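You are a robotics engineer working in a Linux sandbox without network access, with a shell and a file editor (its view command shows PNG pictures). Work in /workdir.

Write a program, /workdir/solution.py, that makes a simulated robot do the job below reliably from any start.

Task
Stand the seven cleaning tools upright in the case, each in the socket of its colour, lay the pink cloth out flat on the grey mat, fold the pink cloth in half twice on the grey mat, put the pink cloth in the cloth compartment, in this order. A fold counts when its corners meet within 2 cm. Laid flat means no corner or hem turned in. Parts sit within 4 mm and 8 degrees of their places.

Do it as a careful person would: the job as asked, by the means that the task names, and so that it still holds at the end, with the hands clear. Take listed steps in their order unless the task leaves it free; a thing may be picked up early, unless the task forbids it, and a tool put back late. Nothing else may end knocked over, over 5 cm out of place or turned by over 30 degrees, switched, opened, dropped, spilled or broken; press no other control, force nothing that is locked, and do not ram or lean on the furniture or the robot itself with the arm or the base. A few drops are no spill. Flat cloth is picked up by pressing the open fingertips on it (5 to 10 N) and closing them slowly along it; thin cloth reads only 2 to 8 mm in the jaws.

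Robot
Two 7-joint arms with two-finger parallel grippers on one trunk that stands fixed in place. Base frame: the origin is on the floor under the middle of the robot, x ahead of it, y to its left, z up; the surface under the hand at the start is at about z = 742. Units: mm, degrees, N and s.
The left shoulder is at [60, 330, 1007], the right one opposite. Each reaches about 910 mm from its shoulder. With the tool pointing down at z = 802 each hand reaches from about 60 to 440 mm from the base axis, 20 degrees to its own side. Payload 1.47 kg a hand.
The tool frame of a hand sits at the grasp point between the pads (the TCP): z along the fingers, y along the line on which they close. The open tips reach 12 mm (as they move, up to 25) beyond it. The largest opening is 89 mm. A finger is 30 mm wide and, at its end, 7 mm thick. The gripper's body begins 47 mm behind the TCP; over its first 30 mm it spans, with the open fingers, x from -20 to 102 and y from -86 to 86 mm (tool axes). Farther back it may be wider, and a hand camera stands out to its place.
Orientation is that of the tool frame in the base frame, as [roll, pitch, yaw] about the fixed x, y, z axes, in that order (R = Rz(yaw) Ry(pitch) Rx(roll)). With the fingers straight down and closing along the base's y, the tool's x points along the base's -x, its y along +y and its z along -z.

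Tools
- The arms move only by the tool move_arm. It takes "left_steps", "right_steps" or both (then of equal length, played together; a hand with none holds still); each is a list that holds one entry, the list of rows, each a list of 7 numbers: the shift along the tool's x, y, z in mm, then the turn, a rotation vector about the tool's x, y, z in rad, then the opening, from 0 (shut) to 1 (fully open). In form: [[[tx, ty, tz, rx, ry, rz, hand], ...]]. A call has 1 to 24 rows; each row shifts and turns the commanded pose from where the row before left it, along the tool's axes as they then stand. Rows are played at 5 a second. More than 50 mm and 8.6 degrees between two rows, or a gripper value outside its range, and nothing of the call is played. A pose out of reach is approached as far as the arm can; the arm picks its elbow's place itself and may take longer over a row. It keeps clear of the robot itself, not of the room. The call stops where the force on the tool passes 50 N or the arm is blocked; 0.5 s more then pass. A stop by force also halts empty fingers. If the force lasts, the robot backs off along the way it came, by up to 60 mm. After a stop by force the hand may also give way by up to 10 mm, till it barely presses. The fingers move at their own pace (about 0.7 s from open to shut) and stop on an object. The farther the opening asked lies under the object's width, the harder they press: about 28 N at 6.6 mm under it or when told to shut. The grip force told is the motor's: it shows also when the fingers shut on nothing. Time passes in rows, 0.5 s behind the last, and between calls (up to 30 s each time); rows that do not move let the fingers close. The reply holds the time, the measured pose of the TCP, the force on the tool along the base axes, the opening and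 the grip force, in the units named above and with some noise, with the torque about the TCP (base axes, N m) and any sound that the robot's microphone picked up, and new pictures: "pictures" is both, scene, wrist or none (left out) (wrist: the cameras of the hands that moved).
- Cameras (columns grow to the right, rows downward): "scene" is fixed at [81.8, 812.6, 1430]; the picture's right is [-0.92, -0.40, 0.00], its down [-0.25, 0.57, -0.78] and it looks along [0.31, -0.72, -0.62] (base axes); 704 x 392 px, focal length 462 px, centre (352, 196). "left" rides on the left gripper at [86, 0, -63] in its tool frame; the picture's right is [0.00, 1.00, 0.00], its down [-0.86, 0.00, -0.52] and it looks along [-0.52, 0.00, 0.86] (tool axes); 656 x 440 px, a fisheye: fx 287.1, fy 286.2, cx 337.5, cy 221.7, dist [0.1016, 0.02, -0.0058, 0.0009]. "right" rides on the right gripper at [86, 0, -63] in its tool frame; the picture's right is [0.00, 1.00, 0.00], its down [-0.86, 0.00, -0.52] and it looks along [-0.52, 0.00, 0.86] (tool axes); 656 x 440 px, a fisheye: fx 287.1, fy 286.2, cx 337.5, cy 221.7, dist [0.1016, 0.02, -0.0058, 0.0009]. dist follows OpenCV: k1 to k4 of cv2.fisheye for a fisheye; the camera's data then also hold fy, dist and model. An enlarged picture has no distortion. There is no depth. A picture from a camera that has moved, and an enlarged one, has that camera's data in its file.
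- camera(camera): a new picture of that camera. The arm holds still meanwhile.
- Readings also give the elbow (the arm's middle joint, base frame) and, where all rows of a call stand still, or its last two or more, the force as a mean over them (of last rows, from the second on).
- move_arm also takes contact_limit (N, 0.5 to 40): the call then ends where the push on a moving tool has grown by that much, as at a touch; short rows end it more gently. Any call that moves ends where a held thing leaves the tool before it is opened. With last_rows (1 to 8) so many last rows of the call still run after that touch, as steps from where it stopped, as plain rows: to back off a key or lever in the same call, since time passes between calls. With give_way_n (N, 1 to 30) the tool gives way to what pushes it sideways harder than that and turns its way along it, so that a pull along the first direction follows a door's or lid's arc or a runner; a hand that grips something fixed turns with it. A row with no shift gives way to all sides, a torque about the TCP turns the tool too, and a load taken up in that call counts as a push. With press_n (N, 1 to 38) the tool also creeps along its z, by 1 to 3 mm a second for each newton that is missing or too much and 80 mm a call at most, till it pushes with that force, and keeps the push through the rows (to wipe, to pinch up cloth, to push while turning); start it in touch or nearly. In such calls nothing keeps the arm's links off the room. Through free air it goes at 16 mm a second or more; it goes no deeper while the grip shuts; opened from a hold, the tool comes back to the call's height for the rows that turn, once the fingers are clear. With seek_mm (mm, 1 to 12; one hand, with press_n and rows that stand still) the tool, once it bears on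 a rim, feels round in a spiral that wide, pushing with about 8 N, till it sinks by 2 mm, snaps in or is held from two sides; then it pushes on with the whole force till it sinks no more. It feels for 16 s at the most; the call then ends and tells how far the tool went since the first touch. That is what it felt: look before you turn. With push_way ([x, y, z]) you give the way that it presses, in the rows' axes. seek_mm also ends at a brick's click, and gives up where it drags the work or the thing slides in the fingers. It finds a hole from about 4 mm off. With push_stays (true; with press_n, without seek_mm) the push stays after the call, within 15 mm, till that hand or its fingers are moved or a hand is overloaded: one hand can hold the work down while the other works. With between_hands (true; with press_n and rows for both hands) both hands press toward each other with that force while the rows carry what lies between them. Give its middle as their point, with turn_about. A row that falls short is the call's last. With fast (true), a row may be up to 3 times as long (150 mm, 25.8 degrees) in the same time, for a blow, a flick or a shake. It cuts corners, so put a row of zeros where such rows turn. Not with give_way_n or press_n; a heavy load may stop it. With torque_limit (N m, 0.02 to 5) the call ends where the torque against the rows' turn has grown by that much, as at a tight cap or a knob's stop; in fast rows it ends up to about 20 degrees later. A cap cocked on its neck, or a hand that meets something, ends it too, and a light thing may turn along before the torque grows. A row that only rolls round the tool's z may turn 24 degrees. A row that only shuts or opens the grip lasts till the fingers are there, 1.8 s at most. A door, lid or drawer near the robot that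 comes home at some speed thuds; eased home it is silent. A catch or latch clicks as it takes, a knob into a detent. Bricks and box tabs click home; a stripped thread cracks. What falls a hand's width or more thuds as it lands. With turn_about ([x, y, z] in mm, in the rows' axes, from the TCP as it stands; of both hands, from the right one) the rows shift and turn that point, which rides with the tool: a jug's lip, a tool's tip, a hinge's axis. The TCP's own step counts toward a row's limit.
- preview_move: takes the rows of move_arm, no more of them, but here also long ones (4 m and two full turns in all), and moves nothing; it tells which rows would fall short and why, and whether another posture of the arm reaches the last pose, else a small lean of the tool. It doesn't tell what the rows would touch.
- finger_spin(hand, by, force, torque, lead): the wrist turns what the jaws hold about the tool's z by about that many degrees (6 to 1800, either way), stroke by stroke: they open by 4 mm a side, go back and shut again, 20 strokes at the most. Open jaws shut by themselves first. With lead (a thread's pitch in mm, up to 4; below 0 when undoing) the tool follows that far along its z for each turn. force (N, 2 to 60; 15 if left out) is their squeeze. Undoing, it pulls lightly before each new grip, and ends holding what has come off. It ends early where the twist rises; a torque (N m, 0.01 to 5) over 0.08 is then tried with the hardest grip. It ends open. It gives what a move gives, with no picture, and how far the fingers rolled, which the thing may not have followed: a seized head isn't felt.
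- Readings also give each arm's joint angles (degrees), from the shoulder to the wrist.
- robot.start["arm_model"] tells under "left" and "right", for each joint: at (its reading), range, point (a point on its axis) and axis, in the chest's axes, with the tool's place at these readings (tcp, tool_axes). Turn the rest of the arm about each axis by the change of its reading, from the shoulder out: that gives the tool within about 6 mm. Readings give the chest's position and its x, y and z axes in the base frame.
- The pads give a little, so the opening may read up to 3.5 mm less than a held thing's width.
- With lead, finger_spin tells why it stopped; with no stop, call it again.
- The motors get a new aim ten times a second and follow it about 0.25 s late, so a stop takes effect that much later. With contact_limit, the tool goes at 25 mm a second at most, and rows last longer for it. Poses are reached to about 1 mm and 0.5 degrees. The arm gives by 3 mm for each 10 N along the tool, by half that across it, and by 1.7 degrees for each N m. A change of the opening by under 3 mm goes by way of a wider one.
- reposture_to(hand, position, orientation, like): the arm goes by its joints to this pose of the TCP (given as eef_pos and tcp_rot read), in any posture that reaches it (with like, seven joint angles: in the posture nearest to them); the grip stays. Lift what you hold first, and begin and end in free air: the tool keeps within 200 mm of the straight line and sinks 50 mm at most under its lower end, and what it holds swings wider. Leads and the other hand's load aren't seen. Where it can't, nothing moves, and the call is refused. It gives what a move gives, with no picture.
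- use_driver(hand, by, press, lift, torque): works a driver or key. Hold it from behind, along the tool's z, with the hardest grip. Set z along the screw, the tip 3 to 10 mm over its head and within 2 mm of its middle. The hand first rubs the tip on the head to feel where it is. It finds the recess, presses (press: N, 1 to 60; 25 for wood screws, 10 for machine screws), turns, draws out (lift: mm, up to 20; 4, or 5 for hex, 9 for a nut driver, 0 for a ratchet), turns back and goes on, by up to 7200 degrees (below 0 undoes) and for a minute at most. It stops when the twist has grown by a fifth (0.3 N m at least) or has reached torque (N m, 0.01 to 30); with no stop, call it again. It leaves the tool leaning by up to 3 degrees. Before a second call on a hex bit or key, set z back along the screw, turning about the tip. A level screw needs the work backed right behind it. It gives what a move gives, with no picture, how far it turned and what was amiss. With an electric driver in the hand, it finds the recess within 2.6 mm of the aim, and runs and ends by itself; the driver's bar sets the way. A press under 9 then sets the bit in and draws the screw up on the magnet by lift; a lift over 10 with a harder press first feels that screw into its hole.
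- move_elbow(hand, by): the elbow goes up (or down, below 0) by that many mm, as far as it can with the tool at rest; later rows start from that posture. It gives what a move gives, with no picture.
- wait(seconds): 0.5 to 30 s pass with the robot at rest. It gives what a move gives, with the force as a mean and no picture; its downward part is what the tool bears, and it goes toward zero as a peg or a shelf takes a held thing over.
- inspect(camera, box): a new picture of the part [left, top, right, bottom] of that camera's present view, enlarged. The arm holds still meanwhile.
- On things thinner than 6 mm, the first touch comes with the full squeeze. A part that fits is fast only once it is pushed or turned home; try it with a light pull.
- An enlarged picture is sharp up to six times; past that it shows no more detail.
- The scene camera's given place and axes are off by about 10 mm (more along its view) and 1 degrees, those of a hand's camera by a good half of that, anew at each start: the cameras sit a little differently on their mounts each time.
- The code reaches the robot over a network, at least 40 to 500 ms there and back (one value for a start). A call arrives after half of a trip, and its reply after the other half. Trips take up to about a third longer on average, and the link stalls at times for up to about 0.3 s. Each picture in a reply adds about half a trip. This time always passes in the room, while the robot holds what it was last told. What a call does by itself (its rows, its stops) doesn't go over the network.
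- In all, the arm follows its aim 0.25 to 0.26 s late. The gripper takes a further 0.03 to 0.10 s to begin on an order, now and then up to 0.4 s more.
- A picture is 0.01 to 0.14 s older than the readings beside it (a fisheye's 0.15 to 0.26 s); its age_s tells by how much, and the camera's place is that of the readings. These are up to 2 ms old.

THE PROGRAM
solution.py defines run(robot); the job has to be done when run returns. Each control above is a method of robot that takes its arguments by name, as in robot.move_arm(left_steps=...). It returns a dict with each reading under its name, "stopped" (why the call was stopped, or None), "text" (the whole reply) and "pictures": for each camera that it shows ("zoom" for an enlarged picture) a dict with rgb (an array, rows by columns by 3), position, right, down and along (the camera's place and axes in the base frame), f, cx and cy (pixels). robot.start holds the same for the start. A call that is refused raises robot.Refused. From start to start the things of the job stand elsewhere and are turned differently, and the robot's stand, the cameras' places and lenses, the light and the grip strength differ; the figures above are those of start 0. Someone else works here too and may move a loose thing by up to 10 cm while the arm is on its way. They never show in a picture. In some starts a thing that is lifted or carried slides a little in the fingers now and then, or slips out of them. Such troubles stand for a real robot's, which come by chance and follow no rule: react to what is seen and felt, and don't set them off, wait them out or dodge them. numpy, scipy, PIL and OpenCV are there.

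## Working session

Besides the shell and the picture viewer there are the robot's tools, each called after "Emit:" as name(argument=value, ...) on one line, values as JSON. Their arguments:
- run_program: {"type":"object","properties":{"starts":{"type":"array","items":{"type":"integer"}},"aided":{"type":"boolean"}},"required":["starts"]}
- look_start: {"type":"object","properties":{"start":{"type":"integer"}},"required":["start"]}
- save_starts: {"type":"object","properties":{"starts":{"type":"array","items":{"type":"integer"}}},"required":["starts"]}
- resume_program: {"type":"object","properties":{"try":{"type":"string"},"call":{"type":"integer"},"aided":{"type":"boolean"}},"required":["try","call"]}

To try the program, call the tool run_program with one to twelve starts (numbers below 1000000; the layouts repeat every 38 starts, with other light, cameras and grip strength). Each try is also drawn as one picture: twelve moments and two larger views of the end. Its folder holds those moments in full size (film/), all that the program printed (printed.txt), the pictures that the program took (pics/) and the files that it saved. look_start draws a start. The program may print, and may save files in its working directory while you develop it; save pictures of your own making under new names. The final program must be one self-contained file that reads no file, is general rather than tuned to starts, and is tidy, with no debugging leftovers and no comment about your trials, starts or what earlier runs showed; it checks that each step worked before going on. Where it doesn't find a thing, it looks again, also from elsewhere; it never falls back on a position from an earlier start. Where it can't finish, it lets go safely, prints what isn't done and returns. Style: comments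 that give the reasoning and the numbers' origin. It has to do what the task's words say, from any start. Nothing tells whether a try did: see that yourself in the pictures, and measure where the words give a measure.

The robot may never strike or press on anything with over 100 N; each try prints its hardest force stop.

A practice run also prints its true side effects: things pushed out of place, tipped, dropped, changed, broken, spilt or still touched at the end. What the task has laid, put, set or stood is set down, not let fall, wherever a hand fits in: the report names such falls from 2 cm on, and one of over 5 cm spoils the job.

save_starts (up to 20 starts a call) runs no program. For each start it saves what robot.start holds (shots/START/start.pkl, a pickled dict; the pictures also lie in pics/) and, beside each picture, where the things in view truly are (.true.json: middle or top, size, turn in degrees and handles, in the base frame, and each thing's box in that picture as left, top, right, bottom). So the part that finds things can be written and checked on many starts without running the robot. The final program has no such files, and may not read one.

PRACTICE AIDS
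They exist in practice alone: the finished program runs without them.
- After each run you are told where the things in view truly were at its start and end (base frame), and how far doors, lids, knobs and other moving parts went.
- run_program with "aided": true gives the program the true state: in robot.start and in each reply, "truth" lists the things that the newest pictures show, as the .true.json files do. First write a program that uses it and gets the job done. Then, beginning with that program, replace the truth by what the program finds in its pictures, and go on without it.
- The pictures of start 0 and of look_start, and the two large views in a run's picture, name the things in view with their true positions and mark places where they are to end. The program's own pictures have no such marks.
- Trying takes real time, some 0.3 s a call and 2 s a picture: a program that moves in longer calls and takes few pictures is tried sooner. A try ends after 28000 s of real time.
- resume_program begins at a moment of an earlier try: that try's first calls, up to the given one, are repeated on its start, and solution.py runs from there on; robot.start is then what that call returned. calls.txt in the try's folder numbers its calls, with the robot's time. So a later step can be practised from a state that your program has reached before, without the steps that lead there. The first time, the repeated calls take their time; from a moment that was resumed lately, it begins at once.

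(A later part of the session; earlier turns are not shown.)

View /workdir/w/a.png

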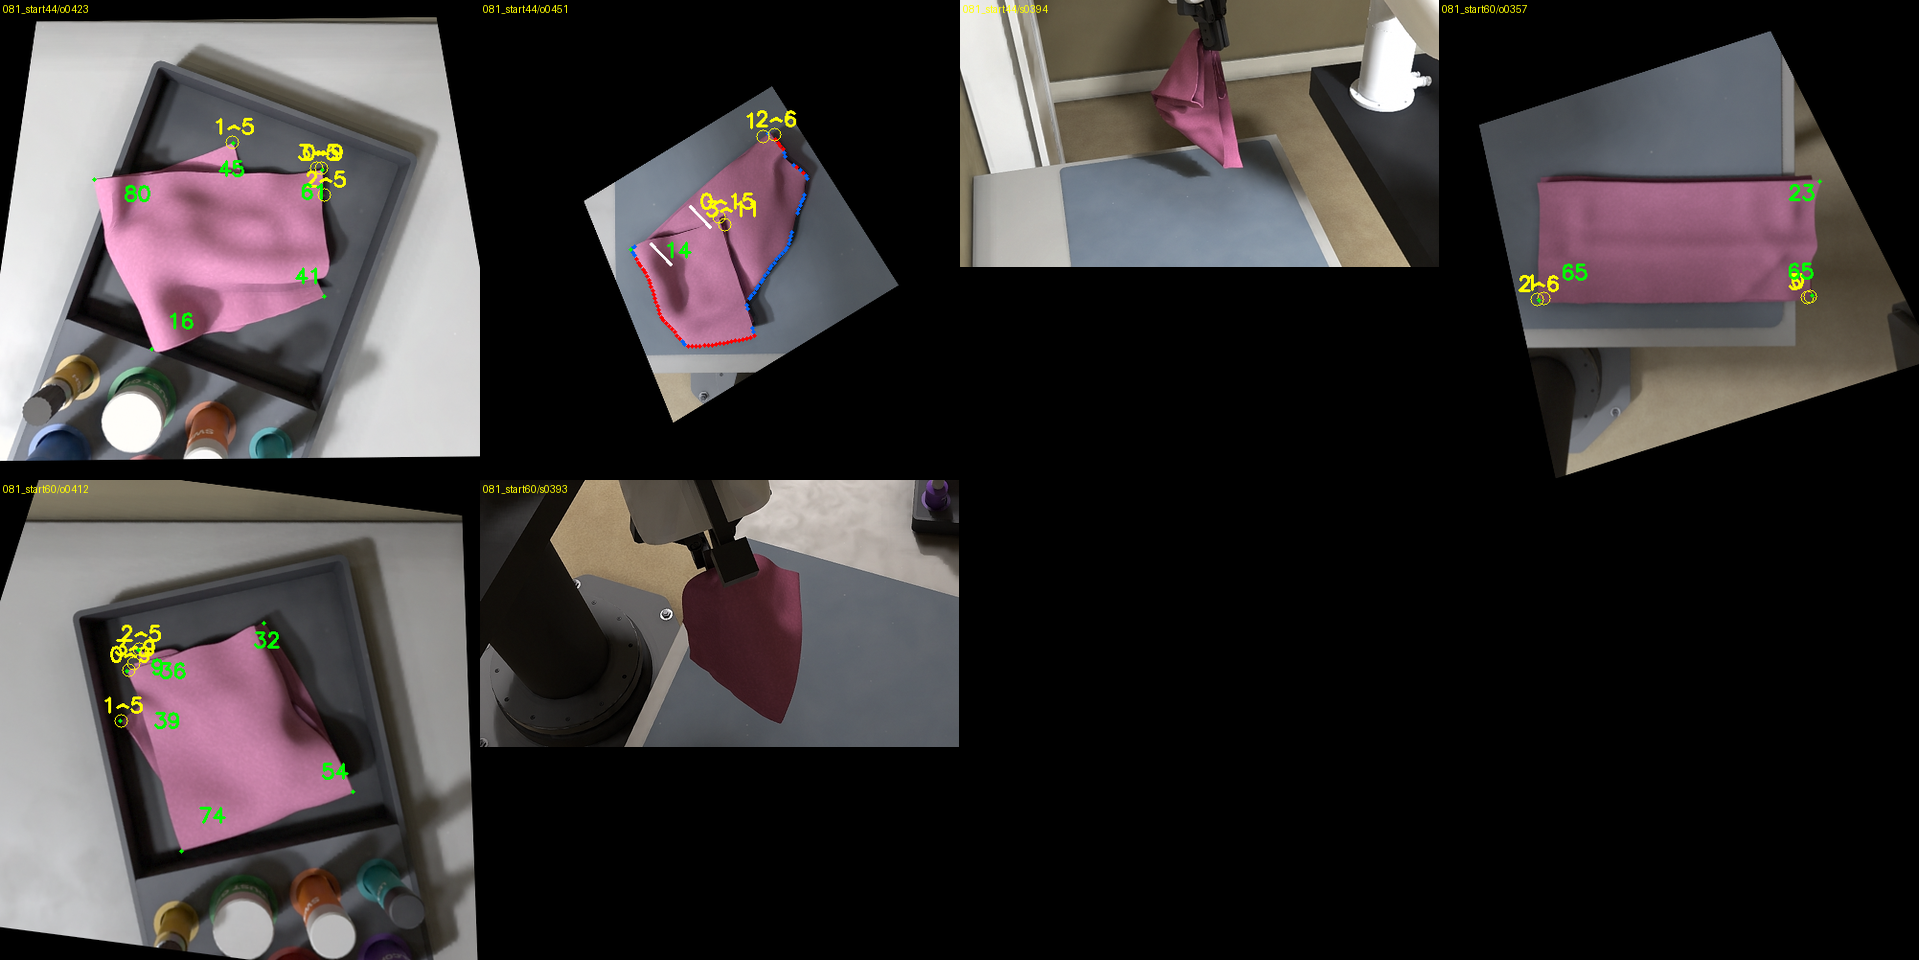

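```bash
cd /workdir && cat src/65_fold.py
```

```text
# ------------------------------------------------------------------------------------------
# Folding the cloth and putting it away
# ------------------------------------------------------------------------------------------
FOLD_PATH = ((205, 140, 0), (185, 112, 0), (130, 72, 15), (65, 38, 35), (0, 16, 50))
PACKET_PATH = ((145, 285, -42), (145, 168, -42), (130, 125, -37), (82, 68, -27), (28, 25, -12), (0, 7, -2))
# Turning one end over onto the other, as (share of the way, height, lean toward that other end).
FLIP_PATH = ((0, 0, 65), (0.07, 40, 35), (0.25, 70, 5), (0.5, 82, -20), (0.75, 70, -40), (0.93, 40, -55), (1, 18, -55))
OVERHANG, BITE = 22.0, 19.0     # of the end beyond the table, and of the fingers on it
OFF_HEMS = 52.0
SCOOP_POSTURE = (-10, 28, -30, 130, 60, 100, -78)       # elbow up, fingers pointing in from the right
FOLDED_SIDES = {1: ((112, 250), (150, 295)), 2: ((112, 125), (144, 149))}
PACKET_GAP, PACKET_BITE = 84.0, 24.0


class Folder(Spreader):
    """Lifted at the middles of two opposite sides, the cloth hangs in two halves and is laid down
    folded once. Fingers that pinch from above take only the top layer, so for the second fold
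    one end is laid over the table's edge, where a finger gets under both."""

    def __init__(self, site):
        super().__init__(site)
        self.trails = []        # for each fold made so far, the bearing from it to the free edges

    @property
    def brink(self):
        """The y of the table's right edge."""
        return self.site.mat.middle[1] + TABLE_FROM_MAT[0, 1]

    def is_folded(self, outline, times):
        """Corners that are 20 mm apart would make a side 10 mm longer or leave as much missing.
        Halves that lie askew show best along the first fold's free hems, which lie flattest."""
        least, most = FOLDED_SIDES[times]
        if len(self.trails) == times: log('folded?', times, outline.sides, outline.missing)
        sides = np.sort(outline.sides).reshape(2, 2).T
        return (len(self.trails) >= times and np.all((least < sides) & (sides < most)) and outline.missing.max() < 15
                and outline.sides[outline.side_before(self.trails[0] + 180)] < CLOTH_SIZE + 9)

    def flip_poses(self, start, end):
        """The right hand's ideal poses for turning the cloth over, with its tips going from start to end."""
        turn = bearing(end - start)
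        return [{self.rig.right: Pose.putting(TIP, at_height(start + share * (end - start), MAT_Z + height), turn - 90, lean * toward(turn))}
                for share, height, lean in FLIP_PATH]

    def fold_once(self, outline):
        """It is laid down wholly on the mat, and then once more with its end over the brink."""
        mat, plans = self.site.mat, []
        k = outline.side_before(90)
        holds = list(self.pair_holds((outline.mid_side(k), outline.mid_side(k + 2)), ANY_TILT))
        for (cost, hold), x in itertools.product(sorted(holds, key=lambda option: option[0])[:6], mat.middle[0] + np.arange(-100, 101, 20)):
            turn = 180 * round(hold.frame.turn / 180)
            goal = Frame(np.array([x, self.brink - OVERHANG + HALF]) - 48 * toward(turn), turn)
            start = np.array([x, self.brink]) + (HALF / 2 - OFF_HEMS) * toward(turn)
            with suppress(Setback):
                ideals = hold.ideal(goal, *FOLD_PATH[-1]), *self.flip_poses(start, start + (0, CLOTH_SIZE - 2 * BITE))[::3]
                plans.append((cost + sum(map(shortfall, ideals)) / 15 + abs(x - mat.middle[0]) / 200, hold, goal))
        try:
            hold, goal = self.choose(plans, FOLD_PATH, "fold the cloth")
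        except NoRoom:      # there is more of it nearer to the robot and further from the case
            return self.pull(outline, 90 * np.argmax(mat.to_local(outline.middle)))
        log('fold', goal.middle - mat.middle, goal.turn, hold.leaning, [int(length(p.lean)) for p in hold.poses.values()], shortfall(hold.ideal(goal, *FOLD_PATH[-1])))
        self.pinch(self.hover(hold, outline, FOLD_GAP))
        for place, over in ((Frame(goal.middle + (0, OVERHANG + 28), goal.turn), 0), (goal, 80)):
            self.hoist(hold, place, *FOLD_PATH[0][:2], over=over)
            self.lay(hold, place, FOLD_PATH)
            self.rig.settle()
            hold = hold.moved(place)
        self.release(hold.poses)
        self.trails, self.known_corners = [goal.turn], goal.to_base([(HALF - 25, -HALF), (HALF - 25, HALF)])

    def scoop(self, pose):
        """Takes the lower finger down outside the overhanging end, in under it and up to this
        pose. Then the upper finger closes on it."""
        hand, inward = self.rig.right, at_height(unit(pose.lean), 0)

        def station(back, height, gap):
            lower = np.array([0, -np.sign(pose.axes[2, 1]) * gap / 2, finger_reach(gap)])
            return Pose.putting(lower, pose.to_base(TIP) - back * inward + height * UP, pose.yaw, pose.lean)

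        ready = station(BITE + 15, 60, 62)
        self.site.travel(hand, ready, 62)
        if hand.wound_up:
            self.rig.move(hand.to(ready + 70 * UP))
            self.rig.untwist(hand, ready + 60 * UP, SCOOP_POSTURE)
            self.rig.move(hand.to(ready, stride=25))
        self.rig.move(*(hand.to(station(*place, 62), stride=12) for place in ((BITE + 15, -30), (0, -30), (0, 0))),
                      hand.to(station(0, 0, 0), 0, rows=6), hand.to(rows=2))
        self.check_hold([hand])

    def fold_again(self, outline):
        rig, k = self.rig, outline.side_before(90)
        ends = np.roll(outline.quad, -k, axis=0).reshape(2, 2, 2)
        corners = np.array([max(end, key=lambda point: point @ toward(self.trails[0])) for end in ends])
        end = corners[1] + OFF_HEMS * unit(ends[1].mean(axis=0) - corners[1])
        along = unit(ends[1].mean(axis=0) - ends[0].mean(axis=0))
        span = (end[1] - self.brink + OVERHANG - BITE) / along[1]
        log('flip', end, along, span)
        ideals = self.flip_poses(end - span * along, end - (CLOTH_SIZE + 6 - span) * along)
        self.scoop(ideals[0][rig.right])
        rig.move(*(together(within_reach(ideal), stride=12) for ideal in ideals[1:]))
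        self.check_hold([rig.right])
        self.release([rig.right])
        self.trails[1:], self.known_corners = [bearing(along)], corners[1:]

    def pat(self, hold, frame, ground=MAT_Z):
        """Where the cloth was held its upper layers stay arched, till they are pressed down."""
        poses = hold.at(frame, 32 - PACKET_BITE, ground - MAT_Z)
        self.rig.move(together(poses, 50, gap=0, rows=4))
        self.press(poses, DRAW)
        self.rig.move(together(poses, 40, stride=10), together(poses, HOVER, gap=PACKET_GAP, rows=4))

    def stow(self, outline):
        """The fingers stand on the mat either side of the packet's loose corner, so they gather
        up all four layers just where these have to stay together. Hanging from there, it is laid
        down along a diagonal of the compartment."""
        self.rig.rest(self.rig.right)
        self.site.check_case(self.rig.left)
        case = self.site.case
        corner = max(outline.quad, key=lambda point: point @ toward(self.trails).sum(axis=0))
        turn = bearing(outline.quad.mean(axis=0) - corner)
        frame = Frame(corner + PACKET_BITE * toward(turn), turn)
        options = [(-tilt / 6, Pose.putting(TIP, at_height(frame.middle, MAT_Z + corner_drop(tilt)), yaw, tilt * toward(turn)))
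                   for tilt in (-3, -12, -22, -32) for yaw in (turn, turn + 180)]
        pinches = [(cost - hand.side / 2, poses) for hand in self.rig.hands for cost, poses in self.pinches({hand: options}, PACKET_GAP)]
        plans = []
        for (cost, poses), diagonal in itertools.product(pinches, (45, -45, 135, -135)):
            hold, trail = Hold(frame, poses), case.turn + diagonal
            goal = Frame(case.to_base(COMPARTMENT_AT) - (96 - PACKET_BITE) * toward(trail), trail)
            with suppress(Setback):
                strain = sum(shortfall(hold.ideal(goal, *station)) for station in PACKET_PATH)
                plans.append((cost + abs(diagonal) / 180 + strain / 40, hold, goal))
        hold, goal = self.choose(plans, PACKET_PATH, "put the cloth away")
        log('stow', [h.side for h in hold.poses], case.middle, hold.frame.turn, goal.turn, goal.turn - case.turn, hold.leaning, [length(p.lean) for p in hold.poses.values()], [shortfall(hold.ideal(goal, *station)) for station in PACKET_PATH])
        self.hover(hold, outline, PACKET_GAP)
        self.pat(hold, frame)
        self.pinch(hold.at(frame, height=finger_reach(PACKET_GAP) - TIP[2]), slide=at_height(PACKET_BITE * toward(turn), 0))
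        self.rig.move(*(together(hold.at(frame, 0.6 * back, *rest), stride=25) for back, *rest in PACKET_PATH[-3::-1]))
        self.lay(hold, goal, PACKET_PATH)
        self.release(hold.poses)
        self.pat(hold, goal, CASE_FLOOR)

    def tuck_in(self):
        """Tells whether the packet is in its compartment, after pushing in what rests on the wall."""
        rig, case, hand = self.rig, self.site.case, self.rig.left
        compartment = Frame(case.to_base(COMPARTMENT_AT), case.turn)
        for _ in range(4):
            rig.rest(rig.right)
            rig.move(hand.to(hand.view_pose(at_height(compartment.middle, CASE_FLOOR), 330, above=18), OPEN))
            rig.settle()
            outline = Outline.seen(hand.look_closely(level_grid(compartment.middle, 130, CASE_TOP, 130)), compartment.middle, 160, CASE_TOP)
            if outline is None:
                return False
            local = compartment.to_local(outline.points)
            index, axis = peak(np.abs(local))
            excess = abs(local[index, axis]) - COMPARTMENT_SIZE / 2
            log('stowed?', outline.sides, outline.missing, excess)
            if not 2 < excess < 40:
                break
            frame = Frame(outline.points[index], case.turn + 90 * axis + 180 * (local[index, axis] > 0))
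            path = (-20, 40), (-20, 0), (excess + 12, 0)
            with suppress(NoRoom):
                hold = self.fingertips(frame, CASE_TOP + 2.5, path)
                for pusher, pose in hold.at(frame, *path[0]).items():
                    rig.rest(rig.other(pusher))
                    self.site.travel(pusher, pose, 0)
                self.stroke(hold, path)
        return excess < 10

    def step(self):
        """Looks at the cloth and does what comes next. Tells whether the job was finished already.
        A fold that has come out badly is spread out again."""
        try:
            outline = self.look()
            if self.is_folded(outline, 2):
                self.stow(outline)
            elif self.is_folded(outline, 1):
                self.fold_again(outline)
            elif not self.is_flat(outline):
                self.trails = []
                self.spread(outline)
            elif not self.smooth_corners(outline):
                self.fold_once(outline)
        except Astray:
            if len(self.trails) == 2 and self.tuck_in():
                return True
            self.trails = []
            self.fetch()
        return False
```

```bash
cd /workdir && cat src/55_handling.py && cat src/70_run.py
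```

```text
# ------------------------------------------------------------------------------------------
# Pinching cloth up, carrying it and laying it down
# ------------------------------------------------------------------------------------------
PINCH_GAP = 45.0    # from a narrower start, the pleat is too low to be held
FOLD_GAP = 58.0     # a taller pleat comes more evenly from both sides
HOVER = 55.0
PRESS, DRAW, TOUCH = 8.0, 5.0, 3.0      # N, to pinch the cloth, to slide it and to feel the ground
THINNEST = 0.7      # the fingers read under 0.3 mm on nothing and over 1 mm on cloth


def together(poses, rise=0.0, **options):
    """One leg of a move for several hands; a hand whose pose is None stays where it is."""
    return {hand: hand.to(pose and pose + rise * UP, **options)[hand] for hand, pose in poses.items()}


def within_reach(poses):
    """These poses, each leaning as much more or less as its arm needs."""
    return {hand: hand.raised(pose, 0) for hand, pose in poses.items()}


def shortfall(poses):
    """By how many degrees in all the hands would miss the leans of these poses."""
    return sum(length(pose.lean - poses[hand].lean) for hand, pose in within_reach(poses).items())


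def arm_clearance(poses, gap):
    """The room between the two hands and arms (55 mm in radius, elbows up) at these poses."""
    shapes = []
    for hand, pose in poses.items():
        back = pose.to_local(hand.shoulder)
        wrist = pose.to_base(at_height(WRIST_ASIDE * unit(back[:2]), -WRIST_BACK))
        span, out = length(wrist - hand.shoulder), unit(wrist - hand.shoulder)
        along = (UPPER_ARM ** 2 - FOREARM ** 2 + span ** 2) / (2 * span)
        elbow = hand.shoulder + along * out + np.sqrt(max(UPPER_ARM ** 2 - along ** 2, 0)) * unit(UP - out[2] * out)
        links = np.r_[np.linspace(pose.to_base(-WRIST_BACK * UP), wrist, 4), np.linspace(wrist, elbow, 14)]
        shapes.append([(pose.to_base(hand_points(hand, gap)[::3]), 0), (links, 55)])
    return min(cKDTree(a).query(b)[0].min() - radius_a - radius_b
               for (a, radius_a), (b, radius_b) in itertools.product(*shapes))


def pleat_poses(edge, tilts):
    """(cost, pose) for the ways to pinch a pleat into an edge, closing along it. Tilted inward,
    the fingers stand on their outer corners, just within the edge; otherwise on the inner ones."""
    for (rank, tilt), side in itertools.product(enumerate(tilts), (1, -1)):
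        corner, inside = (-15, 6) if tilt > 0 else (15, 26 + tilt / 3)
        yield rank, Pose.putting(np.array([side * corner, 0, finger_reach(PINCH_GAP)]),
                                 at_height(edge.to_base((inside, 0)), MAT_Z),
                                 edge.turn + 90 - 90 * side, tilt * toward(edge.turn))


@dataclass(frozen=True)
class Hold:
    """The hands' poses on the cloth, with a frame between them whose x points to where the
    cloth is to trail from them, and the share of a path's lean that there is room for."""
    frame: Frame
    poses: dict
    leaning: float = 1.0

    def moved(self, frame):
        """The same hold in another frame, which it gets to by the shorter turn."""
        frame = Frame(frame.middle, wrap(frame.turn, self.frame.turn))
        return Hold(frame, {hand: pose.moved_with(self.frame, frame) for hand, pose in self.poses.items()}, self.leaning)

    def ideal(self, frame, back=0.0, height=0.0, lean=0.0):
        """The poses when the hold is back short of another frame and that much higher, with
        the fingers leaning toward the trailing cloth."""
        poses, turning = {}, swing(self.leaning * lean * toward(frame.turn)).as_matrix()
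        for hand, pose in self.moved(frame).poses.items():
            tip, axes = pose.to_base(TIP) + at_height(back * toward(frame.turn), height), turning @ pose.axes
            poses[hand] = Pose.with_axes(tip - axes @ TIP, axes, pose.yaw)
            # One hand alone can turn the other way round instead.
            if len(self.poses) > 1 and abs(pose.yaw - hand.heading(tip)) > WRIST_TURN:
                raise Setback(f"the {hand.name} wrist can't turn that far")
        return poses

    def at(self, *station, **more):
        return within_reach(self.ideal(*station, **more))

    @property
    def present(self):
        """Where the frame of a one-handed hold has been taken to by now."""
        (hand, pose), = self.poses.items()
        start, now = (Frame(each.to_base(TIP)[:2], each.yaw) for each in (pose, hand.pose))
        return Frame(now.to_base(start.to_local(self.frame.middle)), self.frame.turn + now.turn - start.turn)

    @property
    def width(self):
        return length(np.subtract(*(pose.to_base(TIP)[:2] for pose in self.poses.values())))

    def widened(self, by):
        """The same hold with each hand that much further from the middle."""
        middle = np.mean([pose.to_base(TIP) for pose in self.poses.values()], axis=0)
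        return replace(self, poses={hand: pose + by * unit(at_height(pose.to_base(TIP) - middle, 0))
                                    for hand, pose in self.poses.items()})


class Handler:
    """The motions that all work on the cloth is made of."""

    def __init__(self, site):
        self.site, self.rig = site, site.rig

    # -------------------------------------------------------------------------- planning
    def crowding(self, poses, gap=0.0):
        """0 where the hands have ample room at these poses, and infinite where they have none."""
        for hand, pose in poses.items():
            if (not hand.reaches(pose) or abs(wrap(pose.yaw - hand.heading(pose.tcp))) > WRIST_TURN - 14
                    or self.site.clearance((pose + 6 * UP).to_base(hand_points(hand, gap))) < 5):
                return np.inf
        room = arm_clearance(poses, gap) if len(poses) > 1 else np.inf
        return max(40 - room, 0) / 10 if room > 15 else np.inf

    def pinches(self, options, gap=FOLD_GAP):
        """(cost, poses) for the combinations of each hand's options that there is room for."""
        usable = [[(cost, hand, Pose(pose.tcp, wrap(pose.yaw, hand.heading(pose.tcp)), pose.lean)) for cost, pose in choices
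                   if self.holding(hand) or self.site.on_table(pose.to_base(TIP), 15) and hand.reaches(pose + 50 * UP)
                   and self.crowding({hand: pose}, gap) == 0][:6]
                  for hand, choices in options.items()]
        for combination in itertools.product(*usable):
            poses = {hand: pose for _, hand, pose in combination}
            cost = sum(cost + (wrap(pose.yaw - hand.heading(pose.tcp)) / 170) ** 4 for cost, hand, pose in combination)
            cost += self.crowding(poses, gap)
            if len(poses) > 1 and arm_clearance({hand: pose + (0 if self.holding(hand) else HOVER) * UP
                                                 for hand, pose in poses.items()}, gap) < 5:
                continue
            if cost < np.inf:
                yield cost, poses

    def place(self, turn, shape, stations, shift=(0, 0)):
        """The cost and the best frame with that turn for laying down a shape: on the mat, still
        well within it after a shift, and with each hand's stations in its easy reach. All of
        these are given in that frame."""
        mat, turned = self.site.mat, Frame(np.zeros(2), turn)
        middles = level_grid(mat.middle, 190, 0, 5).reshape(-1, 1, 3)[..., :2]
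        laid, shifted = (mat.to_local(middles + turned.to_base(points)) for points in (shape, np.add(shape, shift)))
        cost = ((np.maximum(np.abs(laid) + 15 - MAT_SIZE / 2, 0) / 4) ** 2
                + (np.maximum(np.abs(shifted) + 35 - MAT_SIZE / 2, 0) / 25) ** 2).sum(axis=(1, 2))
        cost += length(shifted.mean(axis=1)) / 300
        for hand, points in stations.items():
            distance = length(middles + turned.to_base(points) - hand.shoulder[:2])
            cost += ((np.maximum(distance - 660, 0) / 50) ** 2 + (np.maximum(310 - distance, 0) / 25) ** 2).sum(axis=1)
        return cost.min(), Frame(middles[np.argmin(cost), 0], turn)

    def choose(self, plans, path, purpose):
        """Hold and goal of the best (cost, hold, goal), counting the room along the path too."""
        least, best = np.inf, None
        plans = [(cost + 4 * (1 - leaning), replace(hold, leaning=leaning), goal)
                 for cost, hold, goal in plans for leaning in (1, 0.6, 0.2)]
        for cost, hold, goal in sorted(plans, key=lambda plan: plan[0]):
            if cost >= least:
                break
            with suppress(Setback):
                cost += max(self.crowding(hold.at(goal, *station)) for station in (path[0], *path[-2:]))
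                if cost < least:
                    least, best = cost, (hold, goal)
        if best is None:
            raise NoRoom(f"there is no room to {purpose}")
        return best

    # -------------------------------------------------------------------------- moving
    def holding(self, hand):
        return hand.asked_gap < 1 and hand.gap > THINNEST

    def check_hold(self, hands):
        if not all(self.holding(hand) for hand in hands):
            raise Slipped("the cloth is not between the fingers")

    def hover(self, hold, outline, gap=PINCH_GAP):
        """Brings the open hands over their places and makes sure that the cloth is still there."""
        hands = [hand for hand in self.rig.hands if hand in hold.poses and not self.holding(hand)]
        for hand in self.rig.hands:
            if hand not in hold.poses and not self.holding(hand):
                self.rig.rest(hand)
        # The hand that is over the mat goes first, and each comes in from its own side.
        for hand in sorted(hands, key=lambda hand: length(hand.tip[:2] - outline.middle)):
            self.site.travel(hand, hold.widened(15).at(hold.frame, height=HOVER + 15)[hand], gap)
        self.rig.settle()
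        if len(hands) == len(hold.poses) and not outline.still_in(hands[-1].look()):
            raise Setback("the cloth is no longer where it was")
        return {hand: hold.poses[hand] for hand in hands}

    def press(self, poses, force):
        self.rig.move(together(poses, 30, stride=20), together(poses, 15, stride=15))
        self.rig.move(together(poses, 5, stride=10))
        self.rig.move(together(dict.fromkeys(poses), rows=8), press_n=force)

    def pinch(self, poses, slide=None):
        """Presses, closes the fingers slowly and lifts a little. With slide, the fingers come
        down that far short of their places and get there along the ground."""
        rig = self.rig
        if slide is None:
            self.press(poses, PRESS)
        else:
            self.press({hand: pose + -slide for hand, pose in poses.items()}, TOUCH)
            rig.move(together({hand: hand.pose + slide for hand in poses}, stride=5), press_n=TOUCH)
            rig.move(together(dict.fromkeys(poses), rows=4), press_n=PRESS)
        for _ in range(6):
            # Cloth that buckles away between the closing fingers is reported as lost.
            with suppress(Slipped):
                rig.move(together(dict.fromkeys(poses), gap=0, rows=10), together(dict.fromkeys(poses), rows=2), press_n=PRESS)
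                break
            for hand in poses:
                hand.asked_gap = hand.gap
        closed = {hand: hand.pose for hand in poses}
        rig.move(together(closed, 10, stride=5), together(closed, 30, stride=15))
        self.check_hold(poses)

    def hoist(self, hold, goal, back, height, over):
        """Lifts the cloth till it hangs, moving over it by that much so as not to drag it, and
        takes it to where laying it down begins."""
        start, end = hold.frame.to_base((over, 0)), goal.to_base((back, 0))
        frames = [Frame(start + share * (end - start), hold.frame.turn + share * (goal.turn - hold.frame.turn))
                  for share in np.linspace(0, 1, 6 if len(hold.poses) > 1 else 2)]
        self.rig.move(together(hold.at(hold.frame, over / 2, height / 2), stride=25),
                      *(together(hold.at(frame, 0, height), stride=25) for frame in frames))
        self.check_hold(hold.poses)

    def stretch(self, hold, goal, back, height):
        """Moves the hands apart till the cloth between them is taut, and eases it a little."""
        if not self.rig.move(together(hold.widened(45).at(goal, back, height), stride=4), contact_limit=2):
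            raise Slipped("the cloth did not come taut")
        taut = Hold(goal, {hand: hand.pose for hand in hold.poses})
        hold = hold.widened((taut.width - hold.width - 4) / 2)
        self.rig.move(together(hold.at(goal, back, height)))
        return hold

    def lay(self, hold, goal, path):
        """Lets the cloth come to rest, then draws it down along the path."""
        rig = self.rig
        rig.move(together(hold.at(goal, *path[0]), stride=25), together(dict.fromkeys(hold.poses), rows=3))
        rig.move(*(together(hold.at(goal, *station), stride=np.clip(before[1] / 8, 10, 25))
                   for before, station in zip(path, path[1:])))
        self.check_hold(hold.poses)

    def release(self, hands):
        """Opens the fingers a little and rises. Leaning fingers first draw out sideways, or the
        lower one would lift the cloth again."""
        poses, drawn = {hand: hand.pose + 6 * UP for hand in hands}, {}
        for hand, pose in poses.items():
            across = unit(at_height(pose.axes[:, 1], 0))
            drawn[hand] = hand.raised(pose + -75 * (pose.axes[:, 2] @ across) * across, 4)
        self.rig.move(together(poses, gap=20, rows=3), together(drawn, stride=10))
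        self.rig.move(together({hand: hand.raised(pose, 80) for hand, pose in drawn.items()}, stride=25))

    def draw(self, hands, frame, ahead, apart):
        """Draws the cloth that trails from the frame along under the pressing fingers, which
        also move apart, and takes the hands off it."""
        def present():
            return Hold(frame, {hand: hand.pose for hand in hands})

        self.rig.move(together(present().widened(apart).at(frame, -ahead), stride=6), press_n=DRAW)
        self.rig.move(together(present().at(frame, height=20), stride=10), together(present().at(frame, height=95)))


# ------------------------------------------------------------------------------------------
# The job
# ------------------------------------------------------------------------------------------
def run(robot):
    troubles = Setback, robot.Refused

    def make_safe(let_go):
        for _ in range(3):
            try:
                return let_go()
            except troubles as trouble:
                print(f"While letting go: {trouble}")

    def persist(step, let_go, tries):
        """Repeats a step, each time from a new look, till it tells that its work is done."""
        for _ in range(tries):
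            try:
                if step():
                    return True
            except troubles as trouble:
                print(f"Setback: {trouble}")
                make_safe(let_go)
        return False

    site = Site(Rig(robot))
    packer, folder = Packer(site), Folder(site)
    packed = persist(site.survey, packer.let_go, 3) and persist(packer.step, packer.let_go, 14)
    stowed = packed and persist(folder.step, folder.let_go, 36)
    # The cloth has been carried past the tools, so they get a last look.
    packed = persist(packer.step, packer.let_go, 4) if stowed else packed
    make_safe(packer.let_go)

    undone = [f"stand the {kind.name} in its socket" for kind in KINDS if not (packed or site.packed(kind))]
    if not stowed:
        undone += ["lay the cloth out flat and fold it", "fold it a second time", "put it in its compartment"][len(folder.trails):]
    print("Not done: " + "; ".join(undone) if undone else "The kit is packed.")
```

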